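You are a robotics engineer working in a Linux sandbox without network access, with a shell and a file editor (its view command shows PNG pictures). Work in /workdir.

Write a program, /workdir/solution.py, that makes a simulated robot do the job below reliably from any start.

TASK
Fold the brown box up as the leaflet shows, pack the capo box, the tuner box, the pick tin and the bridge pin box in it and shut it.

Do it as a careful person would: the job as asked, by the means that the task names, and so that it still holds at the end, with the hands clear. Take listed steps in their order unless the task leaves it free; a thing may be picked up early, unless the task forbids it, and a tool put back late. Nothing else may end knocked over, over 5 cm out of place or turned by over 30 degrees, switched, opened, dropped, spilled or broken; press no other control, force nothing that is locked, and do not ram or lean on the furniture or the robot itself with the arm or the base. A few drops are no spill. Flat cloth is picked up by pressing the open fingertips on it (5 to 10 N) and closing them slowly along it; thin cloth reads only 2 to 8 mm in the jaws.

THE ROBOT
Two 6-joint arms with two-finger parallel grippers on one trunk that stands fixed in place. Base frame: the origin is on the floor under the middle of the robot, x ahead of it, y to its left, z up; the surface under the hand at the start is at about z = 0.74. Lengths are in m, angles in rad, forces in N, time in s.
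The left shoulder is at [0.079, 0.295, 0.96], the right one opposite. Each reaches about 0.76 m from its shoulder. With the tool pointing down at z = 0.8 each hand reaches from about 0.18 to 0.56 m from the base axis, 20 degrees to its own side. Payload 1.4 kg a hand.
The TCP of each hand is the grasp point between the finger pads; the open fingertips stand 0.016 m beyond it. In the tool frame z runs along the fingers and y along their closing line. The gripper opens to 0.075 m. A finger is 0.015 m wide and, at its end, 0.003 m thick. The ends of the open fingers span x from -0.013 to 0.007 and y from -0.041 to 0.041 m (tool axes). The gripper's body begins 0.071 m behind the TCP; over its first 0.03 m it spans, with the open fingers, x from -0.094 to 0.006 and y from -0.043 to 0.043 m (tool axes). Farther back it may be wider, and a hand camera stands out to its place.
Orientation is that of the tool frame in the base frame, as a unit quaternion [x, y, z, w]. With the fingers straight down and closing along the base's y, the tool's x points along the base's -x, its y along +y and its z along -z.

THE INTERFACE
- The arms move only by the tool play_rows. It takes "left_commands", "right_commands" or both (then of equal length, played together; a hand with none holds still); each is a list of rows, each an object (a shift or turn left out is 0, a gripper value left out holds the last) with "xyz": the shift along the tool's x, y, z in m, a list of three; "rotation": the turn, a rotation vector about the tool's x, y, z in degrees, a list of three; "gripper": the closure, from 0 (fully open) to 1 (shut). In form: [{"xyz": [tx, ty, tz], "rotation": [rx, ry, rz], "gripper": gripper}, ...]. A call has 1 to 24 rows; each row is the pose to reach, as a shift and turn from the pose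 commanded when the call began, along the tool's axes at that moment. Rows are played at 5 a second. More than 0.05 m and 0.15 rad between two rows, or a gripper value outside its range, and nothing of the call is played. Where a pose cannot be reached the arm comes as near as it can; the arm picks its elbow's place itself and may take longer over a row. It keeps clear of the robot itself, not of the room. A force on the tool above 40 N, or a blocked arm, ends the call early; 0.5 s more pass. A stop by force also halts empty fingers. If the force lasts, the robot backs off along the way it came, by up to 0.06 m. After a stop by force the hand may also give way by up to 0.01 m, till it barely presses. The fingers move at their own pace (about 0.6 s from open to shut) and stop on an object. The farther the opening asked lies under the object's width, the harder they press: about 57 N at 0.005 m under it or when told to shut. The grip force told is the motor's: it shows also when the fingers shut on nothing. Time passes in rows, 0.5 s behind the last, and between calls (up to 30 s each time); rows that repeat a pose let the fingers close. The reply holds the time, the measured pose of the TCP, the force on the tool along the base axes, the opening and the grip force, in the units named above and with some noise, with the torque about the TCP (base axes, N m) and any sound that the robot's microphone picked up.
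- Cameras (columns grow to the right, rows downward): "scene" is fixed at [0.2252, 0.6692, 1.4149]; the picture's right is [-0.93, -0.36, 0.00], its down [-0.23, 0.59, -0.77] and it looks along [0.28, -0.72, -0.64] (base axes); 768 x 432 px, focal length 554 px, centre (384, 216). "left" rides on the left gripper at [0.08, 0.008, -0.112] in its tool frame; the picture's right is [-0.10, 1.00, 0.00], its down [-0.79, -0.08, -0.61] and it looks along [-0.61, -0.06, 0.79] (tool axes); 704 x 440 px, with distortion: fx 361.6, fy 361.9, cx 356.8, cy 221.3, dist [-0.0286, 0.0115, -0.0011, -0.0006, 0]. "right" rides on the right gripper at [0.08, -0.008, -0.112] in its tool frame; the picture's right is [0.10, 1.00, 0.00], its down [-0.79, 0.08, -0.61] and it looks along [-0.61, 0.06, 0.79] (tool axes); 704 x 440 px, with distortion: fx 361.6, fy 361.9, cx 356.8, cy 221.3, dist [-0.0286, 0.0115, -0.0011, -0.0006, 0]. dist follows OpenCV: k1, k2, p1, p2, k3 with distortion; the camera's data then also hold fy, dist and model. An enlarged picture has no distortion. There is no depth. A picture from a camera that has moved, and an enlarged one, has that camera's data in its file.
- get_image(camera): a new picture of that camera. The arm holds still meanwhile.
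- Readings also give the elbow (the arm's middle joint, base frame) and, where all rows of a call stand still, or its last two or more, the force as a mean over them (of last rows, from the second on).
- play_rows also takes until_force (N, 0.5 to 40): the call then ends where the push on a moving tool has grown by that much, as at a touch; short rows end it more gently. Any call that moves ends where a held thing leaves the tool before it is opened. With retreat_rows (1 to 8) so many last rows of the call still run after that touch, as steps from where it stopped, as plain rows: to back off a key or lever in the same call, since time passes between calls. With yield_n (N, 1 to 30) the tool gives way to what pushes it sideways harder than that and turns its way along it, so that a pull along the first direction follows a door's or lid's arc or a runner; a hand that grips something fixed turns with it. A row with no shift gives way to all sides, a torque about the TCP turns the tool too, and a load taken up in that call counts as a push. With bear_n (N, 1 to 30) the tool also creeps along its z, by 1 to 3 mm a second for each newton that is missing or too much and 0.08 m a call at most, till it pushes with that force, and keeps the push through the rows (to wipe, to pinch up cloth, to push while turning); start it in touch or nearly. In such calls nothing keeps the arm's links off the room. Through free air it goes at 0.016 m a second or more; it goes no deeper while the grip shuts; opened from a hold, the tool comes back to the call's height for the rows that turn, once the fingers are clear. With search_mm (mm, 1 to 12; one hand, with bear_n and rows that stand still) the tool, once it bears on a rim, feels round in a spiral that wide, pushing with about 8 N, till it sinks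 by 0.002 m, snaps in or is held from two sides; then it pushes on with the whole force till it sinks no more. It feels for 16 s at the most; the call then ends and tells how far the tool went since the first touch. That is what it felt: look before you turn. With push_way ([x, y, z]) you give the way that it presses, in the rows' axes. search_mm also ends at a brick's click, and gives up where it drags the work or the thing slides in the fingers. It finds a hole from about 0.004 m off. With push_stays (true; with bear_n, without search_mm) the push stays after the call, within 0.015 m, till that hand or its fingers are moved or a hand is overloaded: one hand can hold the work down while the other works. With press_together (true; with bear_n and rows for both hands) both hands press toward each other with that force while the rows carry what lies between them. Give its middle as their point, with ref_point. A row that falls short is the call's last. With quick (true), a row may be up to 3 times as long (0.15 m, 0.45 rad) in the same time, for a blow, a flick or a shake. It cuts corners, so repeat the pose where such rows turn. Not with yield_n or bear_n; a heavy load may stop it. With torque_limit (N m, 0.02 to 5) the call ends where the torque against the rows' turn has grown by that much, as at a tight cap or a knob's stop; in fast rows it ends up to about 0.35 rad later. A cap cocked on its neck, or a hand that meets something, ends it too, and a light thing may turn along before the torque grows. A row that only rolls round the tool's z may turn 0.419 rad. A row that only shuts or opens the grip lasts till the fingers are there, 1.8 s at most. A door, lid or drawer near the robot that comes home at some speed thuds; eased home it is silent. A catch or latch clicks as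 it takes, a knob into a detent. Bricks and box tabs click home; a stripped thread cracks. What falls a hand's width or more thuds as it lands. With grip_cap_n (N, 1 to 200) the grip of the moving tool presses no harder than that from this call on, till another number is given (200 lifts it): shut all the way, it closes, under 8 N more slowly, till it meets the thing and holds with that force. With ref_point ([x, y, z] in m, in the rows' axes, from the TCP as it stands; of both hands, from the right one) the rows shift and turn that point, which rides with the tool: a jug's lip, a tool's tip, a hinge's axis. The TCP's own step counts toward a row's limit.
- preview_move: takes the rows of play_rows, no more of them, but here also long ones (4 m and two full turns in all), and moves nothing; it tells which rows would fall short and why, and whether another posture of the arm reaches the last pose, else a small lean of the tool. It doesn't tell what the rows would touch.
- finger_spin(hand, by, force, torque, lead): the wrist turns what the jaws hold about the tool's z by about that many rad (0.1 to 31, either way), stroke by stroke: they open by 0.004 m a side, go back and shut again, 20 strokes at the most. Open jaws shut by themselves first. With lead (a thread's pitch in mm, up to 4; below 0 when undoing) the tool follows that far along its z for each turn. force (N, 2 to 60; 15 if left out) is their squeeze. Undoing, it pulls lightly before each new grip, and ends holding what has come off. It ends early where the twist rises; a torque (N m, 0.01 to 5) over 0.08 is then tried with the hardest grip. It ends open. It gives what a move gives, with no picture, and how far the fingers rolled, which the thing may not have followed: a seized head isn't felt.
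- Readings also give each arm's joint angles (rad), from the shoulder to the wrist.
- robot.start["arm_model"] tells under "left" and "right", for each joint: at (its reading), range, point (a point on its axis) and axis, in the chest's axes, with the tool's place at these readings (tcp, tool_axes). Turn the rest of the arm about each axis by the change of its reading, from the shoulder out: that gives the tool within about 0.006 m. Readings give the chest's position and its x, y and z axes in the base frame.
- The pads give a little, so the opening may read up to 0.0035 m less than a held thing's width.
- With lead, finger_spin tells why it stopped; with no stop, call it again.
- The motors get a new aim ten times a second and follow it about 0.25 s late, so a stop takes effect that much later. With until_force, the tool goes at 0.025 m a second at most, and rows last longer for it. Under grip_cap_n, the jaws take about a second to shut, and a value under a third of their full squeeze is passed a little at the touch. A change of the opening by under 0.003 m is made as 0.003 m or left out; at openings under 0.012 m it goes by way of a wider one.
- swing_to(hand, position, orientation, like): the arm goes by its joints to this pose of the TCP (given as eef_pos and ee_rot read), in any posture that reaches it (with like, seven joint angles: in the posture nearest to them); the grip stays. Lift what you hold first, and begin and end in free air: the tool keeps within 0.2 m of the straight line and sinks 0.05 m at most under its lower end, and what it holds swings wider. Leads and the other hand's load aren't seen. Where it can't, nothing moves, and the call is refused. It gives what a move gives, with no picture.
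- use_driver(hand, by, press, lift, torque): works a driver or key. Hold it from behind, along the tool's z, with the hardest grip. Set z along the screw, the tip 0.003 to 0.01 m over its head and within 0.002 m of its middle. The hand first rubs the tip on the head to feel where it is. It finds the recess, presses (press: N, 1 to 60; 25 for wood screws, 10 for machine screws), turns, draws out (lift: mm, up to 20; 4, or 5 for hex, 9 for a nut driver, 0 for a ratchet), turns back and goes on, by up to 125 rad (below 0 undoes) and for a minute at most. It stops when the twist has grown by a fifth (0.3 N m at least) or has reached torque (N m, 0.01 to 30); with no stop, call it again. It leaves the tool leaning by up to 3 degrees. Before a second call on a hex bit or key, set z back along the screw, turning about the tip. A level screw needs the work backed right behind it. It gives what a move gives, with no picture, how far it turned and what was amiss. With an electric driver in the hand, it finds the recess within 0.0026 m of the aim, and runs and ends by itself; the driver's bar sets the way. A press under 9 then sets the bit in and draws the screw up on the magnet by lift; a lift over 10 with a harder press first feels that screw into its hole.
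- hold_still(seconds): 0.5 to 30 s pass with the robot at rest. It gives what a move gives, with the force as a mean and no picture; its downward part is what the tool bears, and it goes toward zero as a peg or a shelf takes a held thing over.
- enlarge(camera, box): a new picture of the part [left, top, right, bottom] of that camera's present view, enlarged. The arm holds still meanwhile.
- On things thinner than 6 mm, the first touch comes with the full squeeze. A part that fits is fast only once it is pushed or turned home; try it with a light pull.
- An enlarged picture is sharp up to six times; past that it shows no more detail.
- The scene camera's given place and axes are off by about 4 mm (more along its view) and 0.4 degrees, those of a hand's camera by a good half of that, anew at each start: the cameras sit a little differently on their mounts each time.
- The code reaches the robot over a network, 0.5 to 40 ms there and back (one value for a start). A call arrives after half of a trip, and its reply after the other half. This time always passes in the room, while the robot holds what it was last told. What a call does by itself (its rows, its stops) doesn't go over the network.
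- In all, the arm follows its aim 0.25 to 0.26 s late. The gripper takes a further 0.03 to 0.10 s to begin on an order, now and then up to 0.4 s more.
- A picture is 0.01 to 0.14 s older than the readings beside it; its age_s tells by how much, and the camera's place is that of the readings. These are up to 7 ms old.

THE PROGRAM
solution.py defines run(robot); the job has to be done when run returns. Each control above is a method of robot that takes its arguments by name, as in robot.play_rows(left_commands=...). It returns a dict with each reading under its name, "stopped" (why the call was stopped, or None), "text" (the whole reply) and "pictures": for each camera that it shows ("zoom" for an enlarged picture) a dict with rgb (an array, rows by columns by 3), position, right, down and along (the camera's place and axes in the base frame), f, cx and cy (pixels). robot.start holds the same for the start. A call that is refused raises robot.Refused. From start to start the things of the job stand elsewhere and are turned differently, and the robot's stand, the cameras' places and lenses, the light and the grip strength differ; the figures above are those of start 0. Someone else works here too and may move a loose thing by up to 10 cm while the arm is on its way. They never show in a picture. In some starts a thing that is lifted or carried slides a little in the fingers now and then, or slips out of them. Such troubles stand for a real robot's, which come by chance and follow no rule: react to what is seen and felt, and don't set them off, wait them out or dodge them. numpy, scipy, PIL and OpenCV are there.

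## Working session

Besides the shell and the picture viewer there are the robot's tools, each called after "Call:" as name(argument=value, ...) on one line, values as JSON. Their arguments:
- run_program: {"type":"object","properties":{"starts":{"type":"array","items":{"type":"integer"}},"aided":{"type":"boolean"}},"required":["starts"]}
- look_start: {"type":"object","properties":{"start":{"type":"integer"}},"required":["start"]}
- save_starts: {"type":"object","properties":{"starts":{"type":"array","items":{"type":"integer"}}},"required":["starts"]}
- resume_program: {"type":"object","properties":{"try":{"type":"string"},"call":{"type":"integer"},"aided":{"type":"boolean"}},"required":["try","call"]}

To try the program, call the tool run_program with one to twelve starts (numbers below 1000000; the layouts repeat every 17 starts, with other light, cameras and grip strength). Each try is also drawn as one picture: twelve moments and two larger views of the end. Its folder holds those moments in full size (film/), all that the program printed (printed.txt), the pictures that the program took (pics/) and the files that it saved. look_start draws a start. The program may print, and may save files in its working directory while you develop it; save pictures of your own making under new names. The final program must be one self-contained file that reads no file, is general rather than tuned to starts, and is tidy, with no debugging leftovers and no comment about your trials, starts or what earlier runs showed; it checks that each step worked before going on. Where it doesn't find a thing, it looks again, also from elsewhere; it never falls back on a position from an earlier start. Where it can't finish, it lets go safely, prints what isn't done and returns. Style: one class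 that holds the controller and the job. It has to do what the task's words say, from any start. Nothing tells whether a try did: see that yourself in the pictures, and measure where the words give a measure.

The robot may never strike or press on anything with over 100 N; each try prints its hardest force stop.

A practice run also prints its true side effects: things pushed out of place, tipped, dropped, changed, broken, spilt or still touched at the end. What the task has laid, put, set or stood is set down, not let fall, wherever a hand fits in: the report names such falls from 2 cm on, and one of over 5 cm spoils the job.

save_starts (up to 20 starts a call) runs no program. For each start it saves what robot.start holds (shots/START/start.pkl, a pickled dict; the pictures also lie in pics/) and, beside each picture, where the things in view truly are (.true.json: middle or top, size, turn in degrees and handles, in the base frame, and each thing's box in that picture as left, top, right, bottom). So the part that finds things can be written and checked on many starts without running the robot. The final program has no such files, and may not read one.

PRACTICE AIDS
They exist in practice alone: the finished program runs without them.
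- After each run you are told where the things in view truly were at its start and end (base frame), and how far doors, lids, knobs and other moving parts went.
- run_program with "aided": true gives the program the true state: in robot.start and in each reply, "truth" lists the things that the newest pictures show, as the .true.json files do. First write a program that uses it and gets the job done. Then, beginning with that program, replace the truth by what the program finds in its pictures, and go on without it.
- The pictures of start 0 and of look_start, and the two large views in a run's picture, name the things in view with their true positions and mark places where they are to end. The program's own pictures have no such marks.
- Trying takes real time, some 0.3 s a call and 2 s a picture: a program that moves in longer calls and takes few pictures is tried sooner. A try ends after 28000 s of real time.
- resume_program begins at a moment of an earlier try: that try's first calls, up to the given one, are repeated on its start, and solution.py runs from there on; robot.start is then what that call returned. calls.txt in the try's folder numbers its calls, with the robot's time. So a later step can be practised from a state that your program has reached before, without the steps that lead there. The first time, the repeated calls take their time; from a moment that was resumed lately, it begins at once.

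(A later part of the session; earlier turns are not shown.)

```bash
cd /workdir && wc -l fin/*.py && cat fin/1geo.py
```

```text
   524 fin/1geo.py
   112 fin/2poses.py
   940 fin/3class.py
   187 fin/9dev.py
     2 fin/opts.py
  1765 total
"""Folds the brown mailer box as its leaflet shows, packs the four small things into it and shuts it.

The arms are first calibrated on the flat blank. After every step both hand cameras look at the box,
and a model of its fifteen panels is fitted to the pictures; that tells where the box is and what is
left to do.

Box frame: u runs from the front wall to the lid, v to the left, z up from the table. Spots on the box
are given in mm, poses in m, folds in degrees. Moves are written for the left hand (s = 1) and are
mirrored for the right one (s = -1).
"""
from contextlib import suppress

import cv2
import numpy as np
from scipy.ndimage import map_coordinates
from scipy.optimize import least_squares
from scipy.spatial.transform import Rotation

# ---------------------------------------------------------------------------------------- the robot
HAND = {1: "left", -1: "right"}
TABLE = 0.74
BODY = 0.166  # how far ahead the robot's body hangs over the table
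TOUCH = TABLE + 0.0016  # where a fingertip seems to be that presses lightly on the blank
DOWN = np.diag([-1.0, 1.0, -1.0])
MIRROR = np.diag([1.0, -1.0, 1.0, 1.0])
LIMITS = np.array([(-2.583, 3.019), (-1.536, 2.059), (0.035, 3.054), (-1.536, 1.536), (0.035, 3.107), (-2.059, 2.059)])
# The soft joints: stiffness (N m/rad), friction and sag (a fixed part and a part per N m), play and flex (per N m).
GAIN = np.array([80.0, 80, 80, 10, 10, 10])
STICK = np.radians([(0.26, 0.33, 0.75, 0.57, 0.55, 0.62), (0, 0.09, 0, 0.3, 0.9, 0)])
SAG = np.radians([(0.05, 0.15, -0.08, -0.1, 0.05, 0.05), (0, -0.03, 0, 0, -0.4, 0)])
PLAY = np.radians([0.17, 0.06, 0.02, 0.05, 0.04, 0.03])
FLEX = np.radians([0, 0.1, 0.05, 0.5, 0.4, 0])
MASSES = ((1.47, (0, 0, 0.13)), (0.98, (0.12, 0, 0.05)), (0.47, (0.03, 0, -0.05)), (0.4, (0, 0, 0)), (0.7, (-0.04, 0, -0.09)))
STRAIN = 0.112  # the farthest that a command may lie beyond the tool, lest the arm count as blocked
OPEN = 75
TIP = np.array([0.0005, 0, 0.015])
CORNER = np.array([0.006, 0, 0.015])
SLACK = (0, 0, 0)
# A finger from tip to root (mm): the tool's z, the x of its far edge, its thickness.
FINGER = np.array([(15, -5, 2.5), (-12, -29, 6), (-33, -52, 14), (-44, -72, 20), (-52, -94, 24), (-62, -94, 24)])
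# Capsules round an arm (mm): link, both ends, radius, and whether it rides on the fingers.
SHELL = ((4, (3, 1, 12), (0, 12, -52), 8, 1), (4, (-3, 1, 12), (-88, 12, -52), 8, 1), (4, (2, 12, -62), (-90, 12, -62), 14, 1),
         (4, (-44, -22, -80), (-44, 22, -80), 26, 0), (4, (-44, 0, -95), (-44, 0, -170), 32, 0),
         (4, (-44, 0, -123), (80, 0, -121), 9, 0), (4, (86, 0, -119), (88, 0, -122), 22, 0),
         (2, (-8, 0, 0), (9, 0, -60), 46, 0), (2, (6, 0, -50), (68, 0, -77), 37, 0), (1, (0, 0, 60), (250, 0, 62), 42, 0))
# Views for the calibration: the spot looked at (mm from the middle of the work place) and the hand's lean.
CALIBRATION = ((0, 20, 8, 8, 20), (40, 0, 45, 12, 0), (0, 0, 25, 10, -45), (-40, 30, 5, 30, 0), (-20, 20, 15, 35, 85),
               (40, 20, 6, 12, 115), (0, 0, 32, -3, 85), (60, 30, 38, 20, 45))

# ------------------------------------------------------------------------------------------ the box
HALF = 1.4  # half the card's thickness; the creases lie at that depth
# Panel: its parent, a point and the axis of their crease, its outline on the flat blank (left half, or left one of a pair).
PANELS = {
    "floor": (None, None, None, [(-69.1, 0), (-69.1, 86.5), (69, 86.5), (69, 0)]),
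    "front": ("floor", (-69.1, 0), (0, 1), [(-69.1, 0), (-69.1, 86.6), (-114.1, 86.6), (-114.1, 0)]),
    "top": ("front", (-114.1, 0), (0, 1), [(-114.1, 0), (-114.1, 82.6), (-120.9, 82.6), (-120.9, 0)]),
    "inner": ("top", (-120.9, 0), (0, 1), [(-120.9, 0), (-120.9, 82.6), (-162.3, 79.7), (-162.3, 64.5), (-165.2, 63),
                                           (-165.2, 31), (-162.3, 29), (-162.3, 0)]),
    "back": ("floor", (69, 0), (0, -1), [(69, 0), (69, 85.2), (114, 85.2), (114, 0)]),
    "lid": ("back", (114, 0), (0, -1), [(114, 0), (114, 81.8), (240, 81.8), (240, 0)]),
    "tuck": ("lid", (240, 0), (0, -1), [(240, 0), (240, 76.1), (276, 63.8), (276, 0)]),
    "side": ("floor", (0, 86.5), (1, 0), [(-65.7, 86.5), (-65.7, 130), (65.7, 130), (65.7, 86.5)]),
    "fear": ("side", (-65.7, 0), (0, 1), [(-65.7, 88.7), (-123.3, 88.7), (-123.3, 118.2), (-103.5, 128.1), (-65.7, 128.1)]),
    "bear": ("side", (65.7, 0), (0, -1), [(65.7, 88.7), (117.1, 88.7), (117.1, 118.2), (97.3, 128.1), (65.7, 128.1)]),
    "wing": ("lid", (0, 81.8), (1, 0), [(119.7, 81.8), (121.4, 87.5), (126, 94.1), (134.3, 101.9), (145.7, 109.7),
                                        (159.2, 116.9), (219.2, 116.9), (233, 81.8)]),
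}
PARTS = [(name, s) for name, panel in PANELS.items() for s in ((1, -1) if panel[3][0][1] else (0,))]
CREASES = PARTS[1:]
ROLLING = 0.405  # the least x of the box that leaves a hand room before its front wall
# Least and greatest x, y and yaw at which the arms work best on the flat blank, and on the tray's lid.
STATIONS = (((0.39, -0.04, -4), (0.405, 0.04, 4)), ((0.376, -0.03, -1), (0.384, 0.03, 1)))
# Thing: its size, the direction of its hue against the mat's (degrees) and the least strength of that hue, its row in the box.
ROWS = FORE, AFT = -26, 23
THINGS = {"capo box": ((72, 36, 18), 0, 0.32, FORE), "tuner box": ((62, 40, 18), 115, 0.28, AFT),
          "pick tin": ((55, 40, 16), 287, 0.5, AFT), "bridge pin box": ((50, 36, 16), 217, 0.2, FORE)}


# ----------------------------------------------------------------------------------------- geometry
def turn(vector):
    return cv2.Rodrigues(np.array(vector, float))[0]


def rot(axis, deg):
    return turn(np.radians(deg) * np.eye(3)["xyz".index(axis)])


def rotvec(r):
    return Rotation.from_matrix(r).as_rotvec()


def pose(p=(0, 0, 0), r=np.eye(3)):
    t = np.eye(4)
    t[:3, :3], t[:3, 3] = r, p
    return t


def inv(t):
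    return pose(-t[:3, :3].T @ t[:3, 3], t[:3, :3].T)


def carry(t, points):
    return np.asarray(points, float) @ t[:3, :3].T + t[:3, 3]


def nudged(t, step):
    return t @ pose(step[:3], turn(step[3:6]))


def between(a, b):
    """Shift and turn from one pose to another, along the first one's axes."""
    d = inv(a) @ b
    return np.r_[d[:3, 3], rotvec(d[:3, :3])]


def blend(a, b, share):
    return nudged(a, share * between(a, b))


def lying(x, y, yaw):
    return pose((x, y, TABLE), rot("z", yaw))


def place_of(t):
    return np.array([t[0, 3], t[1, 3], np.degrees(np.arctan2(t[1, 0], t[0, 0]))])


def mirrored(s, t):
    return MIRROR @ t @ MIRROR if s < 0 else t


def lean(side=0, front=0, spin=0):
    """Axes of a left hand that leans to its own side and to the front; spin 90 turns its camera to its own side."""
    return rot("y", -front) @ rot("x", -side) @ rot("z", -spin) @ DOWN


def at(spot, axes, point=TIP):
    """The tool pose with these axes that puts a point of the tool on a spot (mm)."""
    return pose(np.array(spot) / 1000 - axes @ point, axes)


def moved(t, u=0, v=0, z=0):
    return pose(np.array([u, v, z]) / 1000) @ t


def drawn_back(t, mm):
    return t @ pose((0, 0, -mm / 1000))


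def viewing(spot, axes, mm):
    """The tool pose with these axes whose camera sees a spot from that far, clear of the fingers."""
    return at(spot, axes, (0.08, 0.008, -0.112) + rot("y", -22)[:, 2] * mm / 1000)


def to(goal=None, push=None, gap=None):
    """A way point: pose, push (N, then N m) and opening (mm); what is left out stays as it was."""
    return goal, push, gap


def links(s, q):
    """Frames of upper arm, forearm, wrist, palm and tool for an arm's six joint angles."""
    d = np.degrees(q)
    upper = pose((0.06, 0.3 * s, 0.96), rot("z", -s * d[0])) @ pose((0.02, 0, 0), rot("y", d[1]))
    fore = upper @ pose((0, 0, 0.264), rot("y", d[2] - 90))
    wrist = fore @ pose((0.245, 0, 0.06), rot("y", d[3] - 90))
    palm = wrist @ pose((0, 0, -0.074), rot("x", s * (d[4] - 90)))
    return upper, fore, wrist, palm, palm @ pose(r=rot("z", s * d[5])) @ pose((-0.044, 0, -0.1663), DOWN)


def corrected(s, q, errors):
    """The tool's pose for joint angles, given the errors of the joints and of the shoulder's place."""
    return pose(errors[12:]) @ links(s, q + errors[:6])[-1]


def joints_for(s, t):
    """Joint angles for a tool pose, and their least margin (rad) to a limit; below 0 it is out of reach."""
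    w = carry(t, (-0.044, 0, -0.1663)) - (0.06, 0.3 * s, 0.96)
    bearing = np.arctan2(w[1], w[0])
    m = rot("z", -np.degrees(bearing)) @ t[:3, :3] @ DOWN
    pitch, yaw, roll = np.arctan2(m[0, 2], m[2, 2]), -np.arcsin(np.clip(m[1, 2], -1, 1)), np.arctan2(m[1, 0], m[1, 1])
    x, z = np.hypot(w[0], w[1]) - 0.02 + 0.074 * np.sin(pitch), w[2] + 0.074 * np.cos(pitch)
    a, b, span = 0.264, np.hypot(0.245, 0.06), np.hypot(x, z)
    bend = np.arccos(np.clip((span ** 2 - a * a - b * b) / (2 * a * b), -1, 1))
    shoulder = np.arctan2(x, z) - np.arctan2(b * np.sin(bend), a + b * np.cos(bend))
    elbow = bend + np.arctan2(0.06, 0.245)
    q = np.array([-s * bearing, shoulder, elbow, pitch + np.pi - shoulder - elbow, np.pi / 2 + s * yaw, s * roll])
    return q, min((q - LIMITS[:, 0]).min(), (LIMITS[:, 1] - q).min(), 5 * (a + b - 0.012 - span))


def ease(s, *poses):
    """The least margin (rad) that an arm has at these tool poses, as far as it matters."""
    angles, margins = zip(*(joints_for(s, t) for t in poses))
    return min(*margins, *(1.9 - abs(q[5]) for q in angles), 0.3)


def within(s, q):
    """The tool pose at these joint angles, cut to what the arm can take."""
    return links(s, np.clip(q, LIMITS[:, 0] + (0.01, 0.01, 0.55, 0.01, 0.05, 0.01), LIMITS[:, 1] - 0.01))[-1]


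def torques(s, q, push=np.zeros(6)):
    """Joint torques of the arm's own weight, and those that make a force and moment at the fingertips."""
    frames = upper, fore, wrist, palm, tool = links(s, q)
    points = np.array([(0.06, 0.3 * s, 0.96), upper[:3, 3], fore[:3, 3], wrist[:3, 3], palm[:3, 3], palm[:3, 3]])
    axes = np.array([(0, 0, -s), upper[:3, 1], upper[:3, 1], upper[:3, 1], s * palm[:3, 0], s * palm[:3, 2]])
    weight = np.zeros(6)
    for i, (frame, (mass, middle)) in enumerate(zip(frames, MASSES)):
        arm = carry(frame, middle) - points
        weight[:i + 2] -= 9.81 * mass * (axes[:, 0] * arm[:, 1] - axes[:, 1] * arm[:, 0])[:i + 2]
    return weight, np.cross(axes, carry(tool, TIP) - points) @ push[:3] + axes @ push[3:]


def finger_points(gap, which=(1, -1)):
    """Points along the fingers' edges, in the tool frame."""
    z = np.r_[np.arange(15, -33, -1.0), np.arange(-33, -63, -3.0)]
    far, thick = (np.interp(-z, -FINGER[:, 0], FINGER[:, k]) for k in (1, 2))
    return np.vstack([np.column_stack([x + 0 * z, side * (gap / 2 + depth), z])
                      for side in which for x in (6, far, (6 + far) / 2) for depth in (0 * z, thick)]) / 1000


def hand_points(gap):
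    """Points on the fingers, the gripper's body and the camera."""
    body = [(x, y, -75) for x in range(-94, 7, 20) for y in (-43, 0, 43)]
    camera = [(x, y, -112 + z) for x in (30, 65, 105) for y in (-22, 22) for z in (-20, 8)]
    return np.vstack([finger_points(gap)[::4], np.array(body + camera) / 1000])


def shell(s, q, gap):
    """Ends and radii of the capsules round an arm."""
    frames = links(s, q)
    parts = [(carry(frames[link], (np.array([a, b]) + (0, rides * gap / 2, 0)) * (1, side, 1) / 1000), radius / 1000)
             for link, a, b, radius, rides in SHELL for side in (1, -1)[:1 + rides]]
    return np.array([part[0] for part in parts]), np.array([part[1] for part in parts])


def folded(name, folds):
    """Carries the flat blank's points of a (left) panel to their place at these folds."""
    parent, point, axis, _ = PANELS[name]
    if parent is None:
        return np.eye(4)
    p, r = np.array([*point, HALF]) / 1000, turn(np.radians(folds.get(name, 0)) * np.array([*axis, 0]))
    return folded(parent, folds) @ pose(p - r @ p, r)


def outline(name):
    points = np.array(PANELS[name][3], float)
    return points if points[0, 1] else np.vstack([points[1:-1], points[-2:0:-1] * (1, -1)])


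def inside(polygon, points):
    a, b, x, y = polygon, np.roll(polygon, -1, 0), points[:, :1], points[:, 1:2]
    edge = a[:, 0] + (y - a[:, 1]) * (b[:, 0] - a[:, 0]) / (b[:, 1] - a[:, 1] + 1e-12)
    return (((a[:, 1] > y) != (b[:, 1] > y)) & (x < edge)).sum(1) % 2 == 1


def standoff(name, folds, points):
    """How far (mm) the nearest of these points stands off a panel's outer face."""
    local = carry(inv(folded(name, folds)), points) * 1000
    return -local[inside(outline(name), local), 2].max(initial=-99)


def against(name, folds, spot, axes, gap=0.0, finger=0, clear=0.0):
    """The tool pose with a fingertip over a spot of a panel, and that finger just touching the panel's outer face."""
    frame = folded(name, folds)
    t = frame @ at((*spot, 0), frame[:3, :3].T @ axes, TIP + (0, finger * (gap / 2 + 1) / 1000, 0))
    off = standoff(name, folds, carry(t, finger_points(gap, (finger,) if finger else (1, -1))))
    return moved(t, *frame[:3, 2] * (min(off, 0) - clear))


def inward(name, folds):
    """The way (box frame) in which a push folds a panel further."""
    return folded(name, folds)[:3, 2]


def panel_frames(box, folds):
    """Frames of all panels, from the box's pose and the angles of its creases."""
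    sides = {s: {name: angle for (name, side), angle in folds.items() if side in (0, s)} for s in (1, 0, -1)}
    return [box @ (MIRROR if s < 0 else np.eye(4)) @ folded(name, sides[s]) for name, s in PARTS]


def rim(name):
    """Points round a panel's edge (m) and the outward directions there."""
    corners, points, ways = outline(name), [], []
    for a, b in zip(corners, np.roll(corners, -1, 0)):
        length = np.linalg.norm(b - a)
        way = np.array([a[1] - b[1], b[0] - a[0]]) / length
        way *= -1 if inside(corners, ((a + b) / 2 + 0.2 * way)[None])[0] else 1
        for share in np.arange(2.5, length - 2, 4) / length:
            points.append((*(a + share * (b - a)), HALF))
            ways.append((*way, 0))
    return np.array(points) / 1000, np.array(ways)


OUTLINES = [outline(name) for name, _ in PARTS]
CORNERS = [np.column_stack([corners, np.full(len(corners), HALF)]) / 1000 for corners in OUTLINES]
RIMS = [rim(name) for name, _ in PARTS]


# ----------------------------------------------------------------------------------------- pictures
def camera_pose(picture):
    u, _, v = np.linalg.svd(np.column_stack([picture[axis] for axis in ("right", "down", "along")]))
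    return pose(picture["position"], u @ v)


def pixels(view, points):
    local = carry(inv(view["pose"]), points)
    return local[..., :2] / np.maximum(local[..., 2:], 0.01) * view["focal"] + view["centre"]


def rays(view, spots):
    return np.column_stack([(spots - view["centre"]) / view["focal"], np.ones(len(spots))]) @ view["pose"][:3, :3].T


def sample(image, spots):
    return map_coordinates(image, [spots[..., 1], spots[..., 0]], order=1)


def fill(mask, spots, value=1):
    cv2.fillPoly(mask, [np.round(np.clip(spots, -4000, 4000) * 8).astype(np.int32)], value, shift=3)


def hull(spots):
    return cv2.convexHull(spots.astype(np.float32))[:, 0]


def view_of(picture, where):
    """A picture without distortion, its colours told against the green mat's, and how like card each pixel is."""
    focal, centre = np.array([picture["f"], picture.get("fy") or picture["f"]]), np.array([picture["cx"], picture["cy"]])
    rgb = np.asarray(picture["rgb"], np.float32)
    if picture.get("dist") is not None:
        rgb = cv2.undistort(rgb, np.vstack([np.column_stack([np.diag(focal), centre]), (0, 0, 1)]), np.array(picture["dist"]))
    rgb = cv2.GaussianBlur(rgb, (0, 0), 0.8) + 4
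    hue, light = np.log(rgb[..., ::2] / rgb[..., 1:2]), rgb.mean(2)
    mat = (hue.mean(2) < -0.075) & (hue.mean(2) > -0.2) & (abs(hue[..., 0] + 0.08) < 0.13) & (light > 60)
    green = np.median(hue[mat], 0) if mat.sum() > 2000 else np.array([-0.1, -0.12])
    hue -= green
    depth = np.clip((hue - (0.24, -0.12)) @ (0.16, -0.26) / 0.093, 0, 1)
    off = np.linalg.norm(hue - (0.24, -0.12) - depth[..., None] * (0.16, -0.26), axis=2)
    card = np.clip((0.12 - off) / 0.05, -1, 1) * (light > 38)
    bare = (np.linalg.norm(hue, axis=2) < 0.1) & (light > 0.4 * np.median(light))
    other = cv2.morphologyEx(np.float32(~bare & (card < 0)), cv2.MORPH_OPEN, np.ones((5, 5)))
    return dict(pose=where, focal=focal, centre=centre, hue=hue, white=-green @ (1, 1j), light=light, card=np.float32(card), bare=np.float32(bare),
                other=other, free=np.ones_like(light))


def cluttered(views, points):
    """Which points may lie in something other than the box: one picture shows such a thing there, and none the bare mat."""
    bare, other = (np.any([sample(view[kind], pixels(view, points)) > 0.5 for view in views], 0) for kind in ("bare", "other"))
    return other & ~bare


def hits(frames, origin, ways):
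    """How far along each ray every panel is met."""
    found = np.full((len(frames), len(ways)), np.inf)
    for k, (frame, corners) in enumerate(zip(frames, OUTLINES)):
        start, way = carry(inv(frame), origin) * 1000, ways @ frame[:3, :3] * 1000
        far = (HALF - start[2]) / (way[:, 2] + 1e-9)
        met = (far > 0) & inside(corners + 0.4 * np.sign(corners - corners.mean(0)), start + far[:, None] * way)
        found[k, met] = far[met]
    return found


def covered(views, frames):
    """How well the panels' shadows in the pictures cover the card and nothing else."""
    corners, total = [carry(frame, points) for frame, points in zip(frames, CORNERS)], 0
    for view in views:
        card = view["card"][::2, ::2]
        mask = np.zeros(card.shape, np.uint8)
        for spots in np.split(pixels(view, np.vstack(corners)) / 2, np.cumsum([len(c) for c in corners])[:-1]):
            fill(mask, spots)
        total += cv2.sumElems(cv2.multiply(card, mask, dtype=cv2.CV_32F))[0]
    return total


def contour(view, frames, reach):
    """The model's outline in a picture: panel and place of each point, its normal, and where card ends near it (else nan)."""
    owner = np.concatenate([np.full(len(points), k) for k, (points, _) in enumerate(RIMS)])
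    local, ways = (np.vstack(part) for part in zip(*RIMS))
    axes, origins = np.array(frames)[owner, :3, :3], np.array(frames)[owner, :3, 3]

    def seen(points):
        return pixels(view, np.einsum("nij,nj->ni", axes, points) + origins)
    middle = seen(local)
    along = seen(local + np.cross(ways, (0, 0, 0.001))) - middle
    normal = along[:, ::-1] * (1, -1) / np.linalg.norm(along, axis=1)[:, None]
    normal *= np.sign(((seen(local + 0.001 * ways) - middle) * normal).sum(1))[:, None]
    local[:, 2] += np.sign(((seen(local + (0, 0, 0.001)) - middle) * normal).sum(1)) * HALF / 1000
    spots = seen(local)
    keep = np.all([sample(view["free"], spots + d * normal) > 0.99 for d in (-4, 0, 4)], 0)
    for d in (1.5, 4):
        keep &= np.isinf(hits(frames, view["pose"][:3, 3], rays(view, spots + d * normal)).min(0))
    owner, local, spots, normal = owner[keep], local[keep], spots[keep], normal[keep]
    steps = np.arange(-reach - 3, reach + 3.1, 0.5)
    line = spots[:, None] + steps[:, None] * normal[:, None]
    red, card, steps = sample(view["hue"][..., 0], line), sample(view["card"], line), steps[6:-6]
    drop = (red[:, 4:-8] - red[:, 8:-4]) * (card[:, :-12] > -0.5) * (card[:, 12:] < 0)
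    best = np.argmax(drop * np.exp(-0.5 * (steps / reach) ** 2), 1)
    near = np.maximum(drop, 0) ** 2 * (abs(steps - steps[best, None]) < 1.6)
    shift = np.where(near.max(1, initial=0) > 0.07 ** 2, near @ steps / (near.sum(1) + 1e-9), np.nan)
    return owner, local, normal, spots + shift[:, None] * normal


def misses(view, frames, marks):
    """How far (pixels) the model's outline points lie off the edges that were found for them."""
    owner, local, normal, found = marks
    frames = np.array(frames)[owner]
    return ((pixels(view, np.einsum("nij,nj->ni", frames[:, :3, :3], local) + frames[:, :3, 3]) - found) * normal).sum(1)


def fitted(model, start, spread, reaches):
    """Fits the numbers of a model (they give views and panel frames) to the edges.

    Gives the numbers, their inverse covariance in units of the spread, and each panel's share of outline found."""
    x = np.zeros(len(start))
    for reach in reaches:
        views, frames = model(start + x * spread)
        marks = [contour(view, frames, reach) for view in views]

        def errors(numbers):
            views, frames = model(start + numbers * spread)
            return np.concatenate([misses(view, frames, mark) for view, mark in zip(views, marks)])
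        error = errors(x)
        found = np.isfinite(error)
        slope = np.column_stack([errors(x + 0.01 * e) - error for e in np.eye(len(x))])[found] / 0.01
        error, step = error[found], np.zeros(len(x))
        for _ in range(6):
            weight = 1 / (max(0.6, reach / 5) ** 2 + (error + slope @ step) ** 2) / 2
            sureness = (slope.T * weight) @ slope + np.eye(len(x))
            step = -np.linalg.solve(sureness, slope.T @ (weight * error) + x)
        x += step
    owner, good = np.concatenate([mark[0] for mark in marks]), abs(np.nan_to_num(errors(x), nan=9)) < 1.5
    return start + x * spread, sureness, [np.bincount(owner, share, len(PARTS)) for share in (good, None)]


def find_blank(view):
    """Where the flat blank lies by one picture: x, y, yaw, and the share of it that is seen to match."""
    cell, best = 0.004, (0.4, 0, 0, -1)
    x, y = np.meshgrid(np.arange(-0.15, 1.0, cell), np.arange(-0.65, 0.65, cell), indexing="ij")
    table = sample(view["card"], pixels(view, np.dstack([x, y, np.full_like(x, TABLE + 0.003)])))
    for yaw in np.arange(-44, 45, 2):
        shape = np.zeros((161, 161), np.uint8)
        for frame, corners in zip(panel_frames(lying(0, 0, yaw), {}), CORNERS):
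            fill(shape, carry(frame, corners)[:, 1::-1] / cell + 80)
        score = cv2.matchTemplate(table, 2 * shape.astype(np.float32) - cv2.dilate(shape, np.ones((13, 13))), cv2.TM_CCORR)
        i, j = np.unravel_index(score.argmax(), score.shape)
        if score[i, j] / shape.sum() > best[3]:
            best = (x[i + 80, 0], y[0, j + 80], yaw, score[i, j] / shape.sum())
    return best


def searched(score, start, steps, ranges):
    """The numbers that score best: each is tried over its range, if it has one, and in ever finer steps."""
    best, top = np.array(start, float), score(start)
    for fineness in (1, 1, 0.4, 0.4, 0.15):
        for k, step in enumerate(steps):
            for values in (ranges[k] * (fineness == 1), best[k] + fineness * step * np.array([-2, -1, 1, 2] if step else [])):
                for value in values:
                    trial = np.r_[best[:k], value, best[k + 1:]]
                    gain = score(trial) - top
                    if gain > 0:
                        best, top = trial, top + gain
    return best


def block(place, size):
    return carry(place, [np.multiply(size, (x, y, z)) / 1000 for x in (-0.5, 0.5) for y in (-0.5, 0.5) for z in (0, 1)])


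def patches(view, name):
    """Outlines of the patches in a thing's colour: as it is, and as glare fades it toward white."""
    _, shade, strength, _ = THINGS[name]
    hue, way = view["hue"] @ (1, 1j), np.exp(1j * np.radians(shade))
    colour, white = hue / way, view["white"]
    pure = (colour.real > strength) & (abs(colour.imag) < 0.36 * colour.real)
    faded = (hue - white) * abs(2 * strength * way - white) / (2 * strength * way - white)
    faded = (faded.real > -0.05) & (abs(faded.imag) < 0.06 + 0.25 * faded.real) & (abs(hue) > 0.11)
    for mask in (pure, pure | faded):
        mask = np.uint8(mask & (view["light"] > 12) & (view["free"] > 0))
        mask = cv2.morphologyEx(cv2.morphologyEx(mask, cv2.MORPH_CLOSE, np.ones((3, 3))), cv2.MORPH_OPEN, np.ones((3, 3)))
        for patch in cv2.findContours(mask, cv2.RETR_EXTERNAL, cv2.CHAIN_APPROX_SIMPLE)[0]:
            x, y, width, height = cv2.boundingRect(patch)
            if pure[y:y + height, x:x + width].mean() > 0.05:
                yield hull(patch[:, 0])


def resting(size, x, y, yaw, pitch=0):
    """The pose of a block with its lowest edge on the table."""
    return lying(x, y, yaw) @ pose((0, 0, abs(np.sin(np.radians(pitch))) * size[0] / 2000), rot("y", pitch))


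def find_thing(view, name, propped=False):
    """The patch of a picture that is most like a thing: its misfit (mm), its pose, and its size as it lies (flat, on edge or propped up)."""
    length, width, height = THINGS[name][0]
    ways = np.array([(np.cos(a), np.sin(a)) for a in np.linspace(0, 2 * np.pi, 32, endpoint=False)]).T
    guesses = [(size, doubt, (yaw,)) for size, doubt in (((length, width, height), 0), ((length, height, width), 0.6)) for yaw in (0, 60, 120)]
    guesses += [((length, width, height), 2.2, (yaw, 35)) for yaw in range(0, 360 * propped, 60)]
    eye, best = view["pose"][:3, 3], (np.inf, None, None)
    for spots in patches(view, name):
        ray = rays(view, (spots.min(0) + spots.max(0))[None] / 2)[0]
        far = (TABLE + 0.01 - eye[2]) / ray[2]
        middle, mm = eye + far * ray, 1000 * far / view["focal"][0]
        if not (far > 0 and 0.1 < middle[0] < 0.8 and abs(middle[1]) < 0.6 and 400 < cv2.contourArea(spots) * mm ** 2 < 6000):
            continue
        for size, doubt, angles in guesses:
            def errors(x):
                over = (spots @ ways).max(0) - (pixels(view, block(resting(size, *x), size)) @ ways).max(0)
                return (over - np.clip(over.mean(), -1, 2)) * mm
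            fit = least_squares(errors, (*middle[:2], *angles), x_scale=[0.001] * 2 + [2] * len(angles), method="lm", max_nfev=60)
            best = min(best, (doubt + np.sqrt(np.mean(fit.fun ** 2)), resting(size, *fit.x), size), key=lambda match: match[0])
    return best


def slid(view, name, place, size, way):
    """How far (mm) along a way a thing is seen to lie off a place; 0 if it is not seen there."""
    seen = np.zeros(view["light"].shape, np.uint8)
    for spots in patches(view, name):
        fill(seen, spots)

    def match(mm):
        shadow = np.zeros_like(seen)
        fill(shadow, hull(pixels(view, block(moved(place, *mm * way), size))))
        return (view["free"] * shadow * (2.0 * seen - 1)).sum()
    best = max(range(-36, 37, 2), key=match)
    return best if match(best) > 1000 else 0
```

```bash
cd /workdir && cat fin/2poses.py && sed -n 1,330p fin/3class.py
```

```text
# -------------------------------------------------------------- the left hand's poses on the box (mm)
def on_floor(z, v=22):
    """A fingertip on the floor."""
    return at((0, v, z), lean(31, 10))


def on_blank_edge(tilt, out=0, up=0):
    """A pad on the edge of the flat blank, which is tipped up about the far side's crease."""
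    v, z = (216.5 + out) * rot("z", tilt)[:2, 0]
    return at((-20, v - 86.5, z + up), lean(6 - tilt / 4, 3 + 0.4 * tilt), CORNER + (0, OPEN / 2000, 0))


def on_side(angle, force):
    """The outer finger under a side wall, folding it."""
    gap, folds = np.interp(angle, (30, 70, 109, 135), (24, 14, 14, 20)), {"side": angle}
    t = against("side", folds, (0, 118), lean(np.interp(angle, (15, 90, 140, 160), (52, 35, 30, 22)), 12), gap, 1)
    return to(moved(t, z=max(0, 6 - 1000 * carry(t, TIP + (0, gap / 2000, 0))[2])), force * inward("side", folds), gap)


def on_ear(name, angle, force=0, clear=0, up=0):
    """The shut fingers on an ear of the upright side wall."""
    folds = {"side": 86, name: angle}
    u, leaning, spins = (105, (8, 19), (0, 50, 60)) if name == "bear" else (-105, (6, 10), (105, 75, 60))
    t = against(name, folds, (u, 112), lean(*leaning, np.interp(angle, (0, 90, 150), spins)), clear=clear)
    return to(moved(t, z=up), force * inward(name, folds), 0)


def beside_wall(angle, force=0, clear=0, up=0):
    """The shut fingers on the outside of the upright side wall."""
    t = against("side", {"side": angle}, (0, 112), lean(8, 15), clear=clear)
    return to(moved(t, z=up), force * inward("side", {"side": angle}), 0)


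def side_grip(u=40, tilt=0):
    """Jaws across the upright side wall; tilt tips the box up about that wall's foot."""
    return folded("side", {"side": 89 - tilt}) @ at((u, 108.5, HALF), rot("x", -90) @ lean(0, 21))


def inner_grip(front=0, top=0, inner=0):
    return folded("inner", {"front": front, "top": top, "inner": inner}) @ at((-142, 46, HALF), rot("y", -90) @ lean(22, 0, 90))


def profile(front, top, inner, high, low):
    """Outer points (u, z): that high on the front wall, its top's two corners, that far along the inner wall."""
    folds = {"front": front, "top": top, "inner": inner}
    spots = (("front", -69.1 - high), ("front", -114.1), ("top", -120.9), ("inner", -120.9 - low))
    return np.array([1000 * carry(folded(name, folds), (u / 1000, 0, 0))[::2] for name, u in spots])


def jaws(point, tilt, gap, push=SLACK):
    """Jaws across the front wall, the rear fingertip at a point (u, z)."""
    return to(at((point[0], 42, point[1]), rot("y", -tilt) @ lean(18, 0, 90), TIP + (0, gap / 2000, 0)), push, gap)


def raising(front, force=0, clear=0):
    """The shut fingers under the front wall."""
    points, (across, along) = profile(front, 2, 57, 36, 0), rot("z", 27).T[:2, :2]
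    tip = points[0] + across * (((points[:3] - points[0]) @ across - (2.5, 3.5, 4)).min() - clear)
    return jaws(tip + max(0, 8 - tip[1]) * along / along[1], 27, 0, force * rot("y", -min(35, 90 - front))[:, 0])


def rolling(front, top, inner, tilt, loose, push=SLACK, clear=0):
    """One finger before the front wall and one on the inner wall."""
    points, total = profile(front, top, inner, 0, 30), front + top + inner
    across, wall, face = (rot("z", angle)[:2, 0] for angle in (tilt, 90 - front, 90 - total))
    tip = points[3] - face * (clear + 2.5 * max(0, np.sin(np.radians(total - tilt))))
    return jaws(tip, tilt, max(0, (tip - points[0]) @ wall / (across @ wall) + loose), push)


def on_top(z, force=0, v=50):
    """The shut fingers over the top of the rolled front wall."""
    return to(at((-63, v, z), lean(22, 3)), (0.1 * force, -0.15 * force, -force), 0)


def front_grip():
    return at((-65.7, 55, 22), lean(30, -2, 90))


def lid_grip(name, folds, spot, side=42, off=0):
    """Jaws across the lid or one of its flaps, coming from the side."""
    return folded(name, folds) @ at((*spot, HALF + off), rot("y", 90) @ lean(side, 0, 90))


def under_lid(back, lid, force=0):
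    """The lower finger under the lid's wing, raising the back wall."""
    folds, share = {"back": back, "lid": lid}, np.clip((back + lid - 15) / 70, 0, 1)
    axes = blend(pose(r=lean(52, 18)), pose(r=lean(42, 0, 90)), share)[:3, :3]
    return to(against("wing", folds, (165 + 23 * share, 100), axes, 32, 1), force * inward("wing", folds), 32)


def behind_lid(back, lid, gap, clear=0):
    """The upper finger behind the lid; the farther back that leans, the more the pose spares the arm's reach."""
    return against("lid", {"back": back, "lid": lid}, (178, 24), lean(57, np.interp(back, (38, 63), (15, 0)), 15), gap, -1, clear)


def straddling(back, lid):
    """Open jaws with one finger behind the back wall and the other on the lid."""
    folds, points = {"back": back, "lid": lid}, finger_points(OPEN, (-1,))
    poses = [against("back", folds, (105, 32), lean(57, 0, spin), OPEN, 1) for spin in range(0, 90, 2)]
    return poses[max(0, np.argmax([standoff("lid", folds, carry(t, points)) < 0 for t in poses]) - 1)]


def shoehorn(u, z):
    """The shut fingers as a wall for the tuck's edge to slide down on; it overhangs while the tuck still points at it."""
    side, front = (np.interp(u, (-86, -72, -56), angles) for angles in ((42, 36, 25), (-20, -10, 10)))
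    return at((u, -22, z), lean(side, front, 90))


def on_lid(lid, clear=0):
    return against("lid", {"back": 90, "lid": lid}, (226, 0), lean(22, 20, 90), clear=clear)


class BoxPacker:
    def __init__(self, robot):
        self.robot, self.last = robot, robot.start
        self.command = {s: links(s, self.joints(s))[-1] for s in HAND}
        self.mount = {s: inv(self.command[s]) @ camera_pose(self.last["pictures"][HAND[s]]) for s in HAND}
        self.errors = {s: np.zeros(15) for s in HAND}  # of the joints (6), the camera's mount (6) and the shoulder's place (3)
        self.goal, self.push = dict(self.command), {s: np.zeros(6) for s in HAND}
        self.gap = {s: self.opening(s) for s in HAND}
        self.box, self.folds, self.seen, self.worked = lying(0.4, 0, 0), dict.fromkeys(CREASES, 0.0), np.zeros(len(CREASES)), ()
        self.clicks, self.lifted = 0, {}  # lifted: where a hand can set down what it carries
        self.stages = ["tray_steps", "lid_steps", "packing_steps", "shutting_steps"]
        self.views, self.things, self.table_edge = [], {}, 0
        self.tries, self.runs = [], []  # the steps that were begun, and those that ran through

    # ------------------------------------------------------------------------------------- the arms
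    def joints(self, s):
        return np.delete(np.array(self.last[HAND[s] + "_joint angles"]), 2)

    def opening(self, s):
        return 1000 * self.last[HAND[s] + "_finger_gap"]

    def lag(self, s):
        return joints_for(s, self.command[s])[0] - self.joints(s)

    def posture(self, s):
        """The joint angles with their flex and play."""
        return self.joints(s) + FLEX * torques(s, self.joints(s))[0] - PLAY * np.tanh(self.lag(s) / 0.003)

    def tool(self, s):
        """Where the tool truly is."""
        return corrected(s, self.posture(s), self.errors[s])

    def motors(self, s, t):
        """The joint readings at which the tool truly has this pose, and their margin."""
        q, margin = joints_for(s, pose(-self.errors[s][12:]) @ t)
        return q - self.errors[s][:6] - FLEX * torques(s, q)[0], margin

    def placed(self, s, t):
        return self.box @ mirrored(s, t)

    def local(self, s, t):
        return mirrored(s, inv(self.box) @ t)

    def here(self, s):
        return self.local(s, self.goal[s])

    def miss(self, s):
        """How far (mm, box frame) the fingertips lie off their goal."""
        return 1000 * (carry(self.local(s, self.tool(s)), TIP) - carry(self.here(s), TIP))

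    def call(self, control, **arguments):
        try:
            reply = getattr(self.robot, control)(**arguments)
        except self.robot.Refused as refusal:
            raise RuntimeError(refusal)
        self.last = {**self.last, **reply}
        self.clicks += reply["text"].partition("heard")[2].count("click")
        return reply

    def rows(self, s, commands):
        steps = [between(self.command[s], t) for t in commands]
        return [{"xyz": step[:3].tolist(), "rotation": np.degrees(step[3:]).tolist()} for step in steps]

    def play(self, rows, gaps):
        """Plays poses and openings. Card may slide out of the jaws; any other stop is trouble."""
        while any(rows.values()):
            rows, gaps = self.in_short_rows(rows, gaps)
            commands = {s: self.rows(s, rows[s][:24]) for s in rows}
            for s in gaps:
                for row, gap in zip(commands[s], gaps[s]):
                    row["gripper"] = float(np.clip(1 - gap / OPEN, 0, 1))
            reply, played = self.call("play_rows", **{HAND[s] + "_commands": commands[s] for s in rows}), 24
            self.command.update({s: rows[s][:24][-1] for s in rows})
            if reply["stopped"] or "short by" in reply["text"]:
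                self.command = {s: links(s, self.joints(s))[-1] for s in HAND}
                if self.lifted or "left the tool" not in (reply["stopped"] or ""):
                    raise RuntimeError(reply["stopped"] or "a pose was out of reach")
                played, count = int(reply["stopped"].split()[3]) - 1, len(next(iter(rows.values())))
                rows = {s: rows.get(s) or [self.aim(s, self.goal[s], self.push[s])] * count for s in HAND}
                gaps = {s: gaps.get(s) or [self.gap[s]] * count for s in HAND}
            rows, gaps = ({s: values[played:] for s, values in table.items()} for table in (rows, gaps))

    def in_short_rows(self, rows, gaps):
        """Halves the steps that are too long for one row."""
        k = 0
        while k < len(next(iter(rows.values()))):
            before = {s: rows[s][k - 1] if k else self.command[s] for s in rows}
            if max(max(np.linalg.norm(between(before[s], rows[s][k]).reshape(2, 3), axis=1) / (0.048, 0.147)) for s in rows) < 1:
                k += 1
                continue
            for s in rows:
                rows[s].insert(k, blend(before[s], rows[s][k], 0.5))
            for values in gaps.values():
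                values.insert(k, values[max(k - 1, 0)])
        return rows, gaps

    def aim(self, s, t, push, lead=0):
        """The command that brings the soft arm to a pose and makes it push there; lead gets moving joints over their friction."""
        q = self.motors(s, t)[0]
        weight, load = torques(s, q, push)
        if push.any():
            load *= STRAIN / max(STRAIN, np.linalg.norm(between(links(s, q)[-1], links(s, q + load / GAIN)[-1])[:3]))
        return within(s, q + load / GAIN + SAG[0] + SAG[1] * weight + lead * (0.9 * (STICK[0] + STICK[1] * abs(weight)) + PLAY))

    def move(self, s, mine, others=(), step=15, swing=0.09, rest=0):
        """Leads this hand and the other through way points (box frame), by at most step (mm) and swing (rad) a row."""
        paths = {hand: list(path) for hand, path in ((s, mine), (-s, others)) if len(path)}
        legs, states = max(map(len, paths.values())), {}
        for hand, path in paths.items():
            states[hand] = [(self.goal[hand], self.push[hand], self.gap[hand])]
            for point in path + [to()] * (legs - len(path)):
                goal, push, gap = point if isinstance(point, tuple) else to(point)
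                if push is not None:
                    push = (np.r_[push, 0, 0, 0][:6] * (1, hand, 1, hand, 1, hand)).reshape(2, 3) @ self.box[:3, :3].T
                new = (None if goal is None else self.placed(hand, goal), None if push is None else push.ravel(), gap)
                states[hand].append(tuple(old if value is None else value for old, value in zip(states[hand][-1], new)))
        counts = np.ones(legs)
        for hand, path in states.items():
            for k, (a, b) in enumerate(zip(path, path[1:])):
                shift, angle = np.linalg.norm(between(a[0], b[0]).reshape(2, 3), axis=1)
                elbows = [max(0.55, self.motors(hand, state[0])[0][2]) for state in (a, b)]  # a stretched arm must go slowly
                counts[k] = max(counts[k], 1000 * shift / step, angle / swing, np.linalg.norm(a[1] - b[1]) / 2, abs(a[2] - b[2]) / 25,
                                np.ptp(elbows) / np.interp(min(elbows), (0.6, 1.2), (0.05, 0.25)))
        rows, gaps = {}, {}
        for hand, path in states.items():
            rows[hand], openings, before, lead = [], [], self.joints(hand), np.zeros(6)
            for a, b, count in zip(path, path[1:], np.ceil(counts - 1e-6)):
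                for share in np.arange(1, count + 1) / count:
                    goal, push = blend(a[0], b[0], share), a[1] + share * (b[1] - a[1])
                    q = self.motors(hand, goal)[0]
                    moving = abs(q - before) > 0.0015
                    lead, before = np.where(moving, np.sign(q - before), lead / 2), np.where(moving, q, before)
                    rows[hand].append(self.aim(hand, goal, push, lead))
                    openings.append(a[2] + share * (b[2] - a[2]))
            rows[hand] += [self.aim(hand, goal, push, 0.6 * lead)] * rest
            if any(state[2] != self.gap[hand] for state in path):
                gaps[hand] = openings + openings[-1:] * rest
            self.goal[hand], self.push[hand], self.gap[hand] = path[-1]
        self.play(rows, gaps)

    def way(self, s, t, count=0):
        """Poses (box frame) by which a hand gets to another one, turning all its joints evenly."""
        start, end = (joints_for(s, goal)[0] for goal in (self.goal[s], self.placed(s, t)))
        return [self.local(s, links(s, q)[-1]) for q in np.linspace(start, end, 1 + (count or 1 + int(max(abs(end - start)) / 0.4)))[1:]]

    def travel(self, s, mine, others=None):
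        """Goes through free air to a way point for this hand and one for the other."""
        points = {hand: point if isinstance(point, tuple) else to(point) for hand, point in ((s, mine), (-s, others)) if point is not None}
        self.move(s, *([to(t, SLACK, gap) for t in self.way(hand, goal, 4 * (len(points) - 1))] for hand, (goal, _, gap) in points.items()),
                  step=35, swing=0.14, rest=1)

    def reaches(self, s, path):
        """Whether the robot would lead a hand through these poses, with a little room to spare toward its body."""
        commands = [self.aim(s, moved(self.placed(s, t), u=-10, z=-10), np.zeros(6)) for t in self.way(s, path[0]) + path[1:]]
        return "short by" not in self.call("preview_move", **{HAND[s] + "_commands": self.rows(s, commands)})["text"]

    def swing(self, s, t):
        """Sends an arm by its joints to a pose (box frame), whatever it was told before."""
        command = self.aim(s, self.placed(s, t), np.zeros(6))
        self.call("swing_to", hand=HAND[s], position=command[:3, 3].tolist(), orientation=Rotation.from_matrix(command[:3, :3]).as_quat().tolist(),
                  like=np.insert(joints_for(s, command)[0], 2, 0).tolist())
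        self.command[s], self.goal[s], self.push[s] = command, self.placed(s, t), np.zeros(6)

    def settle(self, *hands):
        """Coaxes free hands to within a millimetre of their goals."""
        for _ in range(5):
            rows = {}
            for s in hands:
                if np.linalg.norm(carry(self.tool(s), TIP) - carry(self.goal[s], TIP)) > 0.001:
                    off, weight = self.motors(s, self.goal[s])[0] - self.motors(s, self.tool(s))[0], torques(s, self.joints(s))[0]
                    edge = np.sign(off) * (SAG[0] + SAG[1] * weight) + 0.85 * (STICK[0] + STICK[1] * abs(weight))
                    lead = np.sign(off) * np.maximum(edge, np.sign(off) * self.lag(s))
                    rows[s] = [within(s, self.joints(s) + np.where(abs(off) > 0.001, off + lead, self.lag(s)))]
            self.play(rows, {})

    def grip(self, s, what=None, thickness=0, force=200):
        """Shuts the jaws with at most that force, and makes sure that they hold something that thick (mm)."""
        self.call("play_rows", grip_cap_n=force, **{HAND[s] + "_commands": [{"gripper": 1.0}] * 2})
        self.gap[s] = 0
        if what:
            self.holds(s, what, thickness)

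    def holds(self, s, what, thickness):
        if not max(1, thickness - 4.5) < self.opening(s) < thickness + 4:
            raise RuntimeError(f"the {what} is not in the {HAND[s]} hand")

    def let_go(self):
        """Slackens both hands; each then sets down what it carries, opens, and draws back, or else sideways, out of the work."""
        lifted, self.lifted = self.lifted, {}
        for s in HAND:
            self.goal[s], self.push[s], self.gap[s] = self.tool(s), np.zeros(6), self.opening(s)
        with suppress(RuntimeError):
            self.move(1, [to(), to()], [to(), to()])
        stuck = sorted(HAND, key=lambda hand: (hand in lifted, -self.goal[hand][2, 3]))
        for s in stuck * 2:
            if s not in stuck:
                continue
            with suppress(RuntimeError):
                if s in lifted and self.opening(s) > 1:
                    place = lifted.pop(s)
                    self.move(s, [moved(place, z=1000 * max(0, (self.here(s) - place)[2, 3])), place], rest=1)
            self.goal[s] = self.tool(s)
            back = drawn_back(self.here(s), 55)
            if carry(self.placed(s, back), hand_points(self.gap[s] + 24))[:, 0].min() < BODY:
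                back = moved(self.here(s), v=90, z=5) if self.here(s)[1, 3] < 0.09 else moved(self.here(s), z=55)
            with suppress(RuntimeError):
                self.move(s, [to(gap=min(OPEN, self.gap[s] + 24)), to(), to(), back, moved(back, v=20, z=40)])
                self.travel(s, self.lookout(s))
                stuck.remove(s)
        for s in HAND:
            with suppress(RuntimeError):
                self.swing(s, self.lookout(s))

    # ---------------------------------------------------------------------------------- the cameras
    def view(self, s):
        """A new picture of a hand's camera (0: the scene's), with the arms blanked out."""
        name = HAND.get(s, "scene")
        picture = self.call("get_image", camera=name)["pictures"][name]
        view = view_of(picture, self.tool(s) @ nudged(self.mount[s], self.errors[s][6:12]) if s else camera_pose(picture))
        for hand in HAND:
            tool = self.tool(hand)
            for (a, b), radius in zip(*shell(hand, joints_for(hand, tool)[0], self.opening(hand))):
                for point in np.linspace(a, b, 12):
                    depth = carry(inv(view["pose"]), point)[2]
                    if depth > 1.5 * radius + 0.01:
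                        spot = np.clip(pixels(view, point), -4000, 4000).astype(int).tolist()
                        cv2.circle(view["free"], spot, int(view["focal"][0] * radius / depth) + 3, 0, -1)
            for finger in (1, -1):
                points = carry(tool, finger_points(self.opening(hand), (finger,)))
                if carry(inv(view["pose"]), points)[:, 2].min() > 0.02:
                    fill(view["free"], hull(pixels(view, points)), 0)
        for kind in ("card", "bare", "other"):
            view[kind] *= view["free"]
        return view

    def calibrate(self):
        """Learns each arm's joint errors and camera mount from views of the flat blank and from touches on it."""
        self.box, parked = lying(0, 0, 0), at((220, 430, 220), lean(10, 10, 20))
        for s in HAND:
            self.swing(s, parked)
        self.travel(1, *[to(viewing((420, 20, 15), lean(18, 10, 60), 420), gap=0)] * 2)
        x, y, yaw, _ = max((find_blank(self.view(s)) for s in HAND), key=lambda match: match[3])
        self.travel(-1, parked)
        flat, spread = panel_frames(np.eye(4), {}), np.repeat([0.05, 0.002, 0.005, 0.006], [6, 3, 3, 3])
        blank, sights, touches, numbers = np.array([x, y, yaw]), [], [], np.zeros(33)

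        def meaning(numbers):
            return lying(*blank + numbers[:3] * (0.05, 0.05, 5)), dict(zip(HAND, numbers[3:].reshape(2, -1) * spread))

        def errors(numbers):
            box, arms = meaning(numbers)
            return np.concatenate([weight @ between(box @ seen, corrected(s, q, arms[s]) @ nudged(self.mount[s], arms[s][6:12]))
                                   for s, q, seen, weight in sights]
                                  + [[(carry(corrected(s, q, arms[s]), finger_points(0))[:, 2].min() - TOUCH) / 0.0006 for s, q in touches], numbers])
        for s in HAND:
            for u, v, *leaning in CALIBRATION:
                self.travel(s, to(viewing((420 + u, 500 * s * y + v, 0), lean(*leaning), 300), gap=0))
                view = self.view(s)
                guess = inv(lying(*find_blank(view)[:3])) @ view["pose"]
                scale = np.repeat([0.03, 0.08], 3)
                step, sureness, (found, sought) = fitted(lambda n: ([{**view, "pose": nudged(guess, n)}], flat), np.zeros(6), scale, (24, 16, 8, 4, 2))
                if found.sum() > max(60, 0.7 * sought.sum()):
                    doubt = np.linalg.inv(sureness) * np.outer(scale, scale) + np.diag(np.repeat([0.0006, 0.002], 3) ** 2)
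                    sights.append((s, self.posture(s), nudged(guess, step), np.linalg.inv(np.linalg.cholesky(doubt))))
                    numbers = least_squares(errors, numbers, loss="soft_l1", f_scale=2).x
                    self.errors = meaning(numbers)[1]
            self.travel(s, parked)
        good = np.linalg.norm(errors(numbers)[:-33].reshape(-1, 6), axis=1) < 7
        if any(sum(ok for ok, sight in zip(good, sights) if sight[0] == s) < 6 for s in HAND):
            raise RuntimeError("the views of the blank do not agree")
        self.box = meaning(numbers)[0]
        for axes in (lean(45, 12), lean(20, 5, 90)):
            spot = at((400 - 1000 * self.box[0, 3], 76, 0), axes)
            self.travel(1, *[to(moved(spot, z=50), gap=0)] * 2)
            self.move(1, *[[moved(spot, z=15), to(spot, (0, 0, -3))]] * 2, step=10, rest=2)
            touches += [(s, self.posture(s)) for s in HAND]
            self.move(1, *[[to(moved(spot, z=15), SLACK), moved(spot, z=50)]] * 2, step=20)
        self.box, self.errors = meaning(least_squares(errors, numbers, loss="soft_l1", f_scale=2).x)
        # The views hardly tell how far ahead it all lies; on that the motors' readings are taken at their word.
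        ahead = np.mean([links(s, self.joints(s))[-1][0, 3] - self.tool(s)[0, 3] for s in HAND]) - 0.002
        for s in HAND:
            self.errors[s][12] += ahead
            self.goal[s] = self.tool(s)
        self.box[0, 3] += ahead
        self.table_edge = self.box[0, 3] - 0.165

    def lookout(self, s, side=22, far=380):
        """A pose from which a hand sees the whole box."""
        middle = 1000 * carry(self.box, (0.03, 0, 0)) * (1, s, 0)
        return self.local(s, lying(0, 0, 0) @ mirrored(s, viewing((np.clip(middle[0], 370, 480), middle[1] + 20, 15), lean(side, 10, 60), far)))

    def look(self):
        """Finds the box and the angles of its creases anew, starting from what they should be and from what they were."""
        for side, far in ((22, 380), (10, 420), (32, 420)):
            self.travel(1, *(to(self.lookout(s, side, far), gap=0) for s in HAND))
            views = [self.view(s) for s in HAND]
            belief = np.r_[place_of(self.box), [self.folds[crease] for crease in CREASES]]
            lost = far > 380
            loose = np.array([int(name in self.worked or lost and (not self.clicks or name in "back lid wing tuck")) for name, _ in CREASES])

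            former = np.where(loose, self.seen, belief[3:])

            def frames(numbers):
                return panel_frames(lying(*numbers[:3]), dict(zip(CREASES, numbers[3:])))

            def score(numbers):
                return covered(views, frames(numbers)) - 0.5 * min(abs(numbers - belief)[3:].sum(), 70 + abs(numbers[3:] - former).sum())
            places = belief[:3] + np.mgrid[-3:4, -3:4, -3:4].reshape(3, -1).T * (0.04, 0.04, 20) if lost else [belief[:3]]
            rough = max(places, key=lambda place: score(np.r_[place, belief[3:]]))
            rough = searched(lambda place: score(np.r_[place, belief[3:]]), rough, (0.015, 0.015, 5), [[]] * 3)
            rough = max((searched(score, np.r_[rough, folds], np.r_[0.005, 0.005, 2, 6 * loose], [[]] * 3 + [[0, 20, 45, 70, 90] * k for k in loose])
                         for folds in (belief[3:], former)), key=score)
            numbers, _, (found, sought) = fitted(
                lambda n: ([{**view, "pose": nudged(view["pose"], step)} for view, step in zip(views, n[-12:].reshape(2, 6))], frames(n)),
                np.r_[rough, np.zeros(12)], np.r_[0.005, 0.005, 2, 2 + 3 * loose, np.tile(np.repeat([0.001, 0.003], 3), 2)], (6, 4, 3, 2))
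            if found.sum() > max(80, 0.7 * sought.sum()):
                box = lying(*numbers[:3])
                self.things.update({name: (box @ inv(self.box) @ place, size) for name, (place, size) in self.things.items() if self.packed(name)})
                self.box, self.seen, self.views = box, numbers[3:-12], views
                self.folds = dict(zip(CREASES, self.seen))
                return
        raise RuntimeError("the box is not to be seen")

    def expect(self, s=0, **folds):
        """Notes the angles at which creases should now stand."""
        self.folds.update({(name, s if (name, s) in CREASES else 0): angle for name, angle in folds.items()})

    def fold(self, name, s=0):
```

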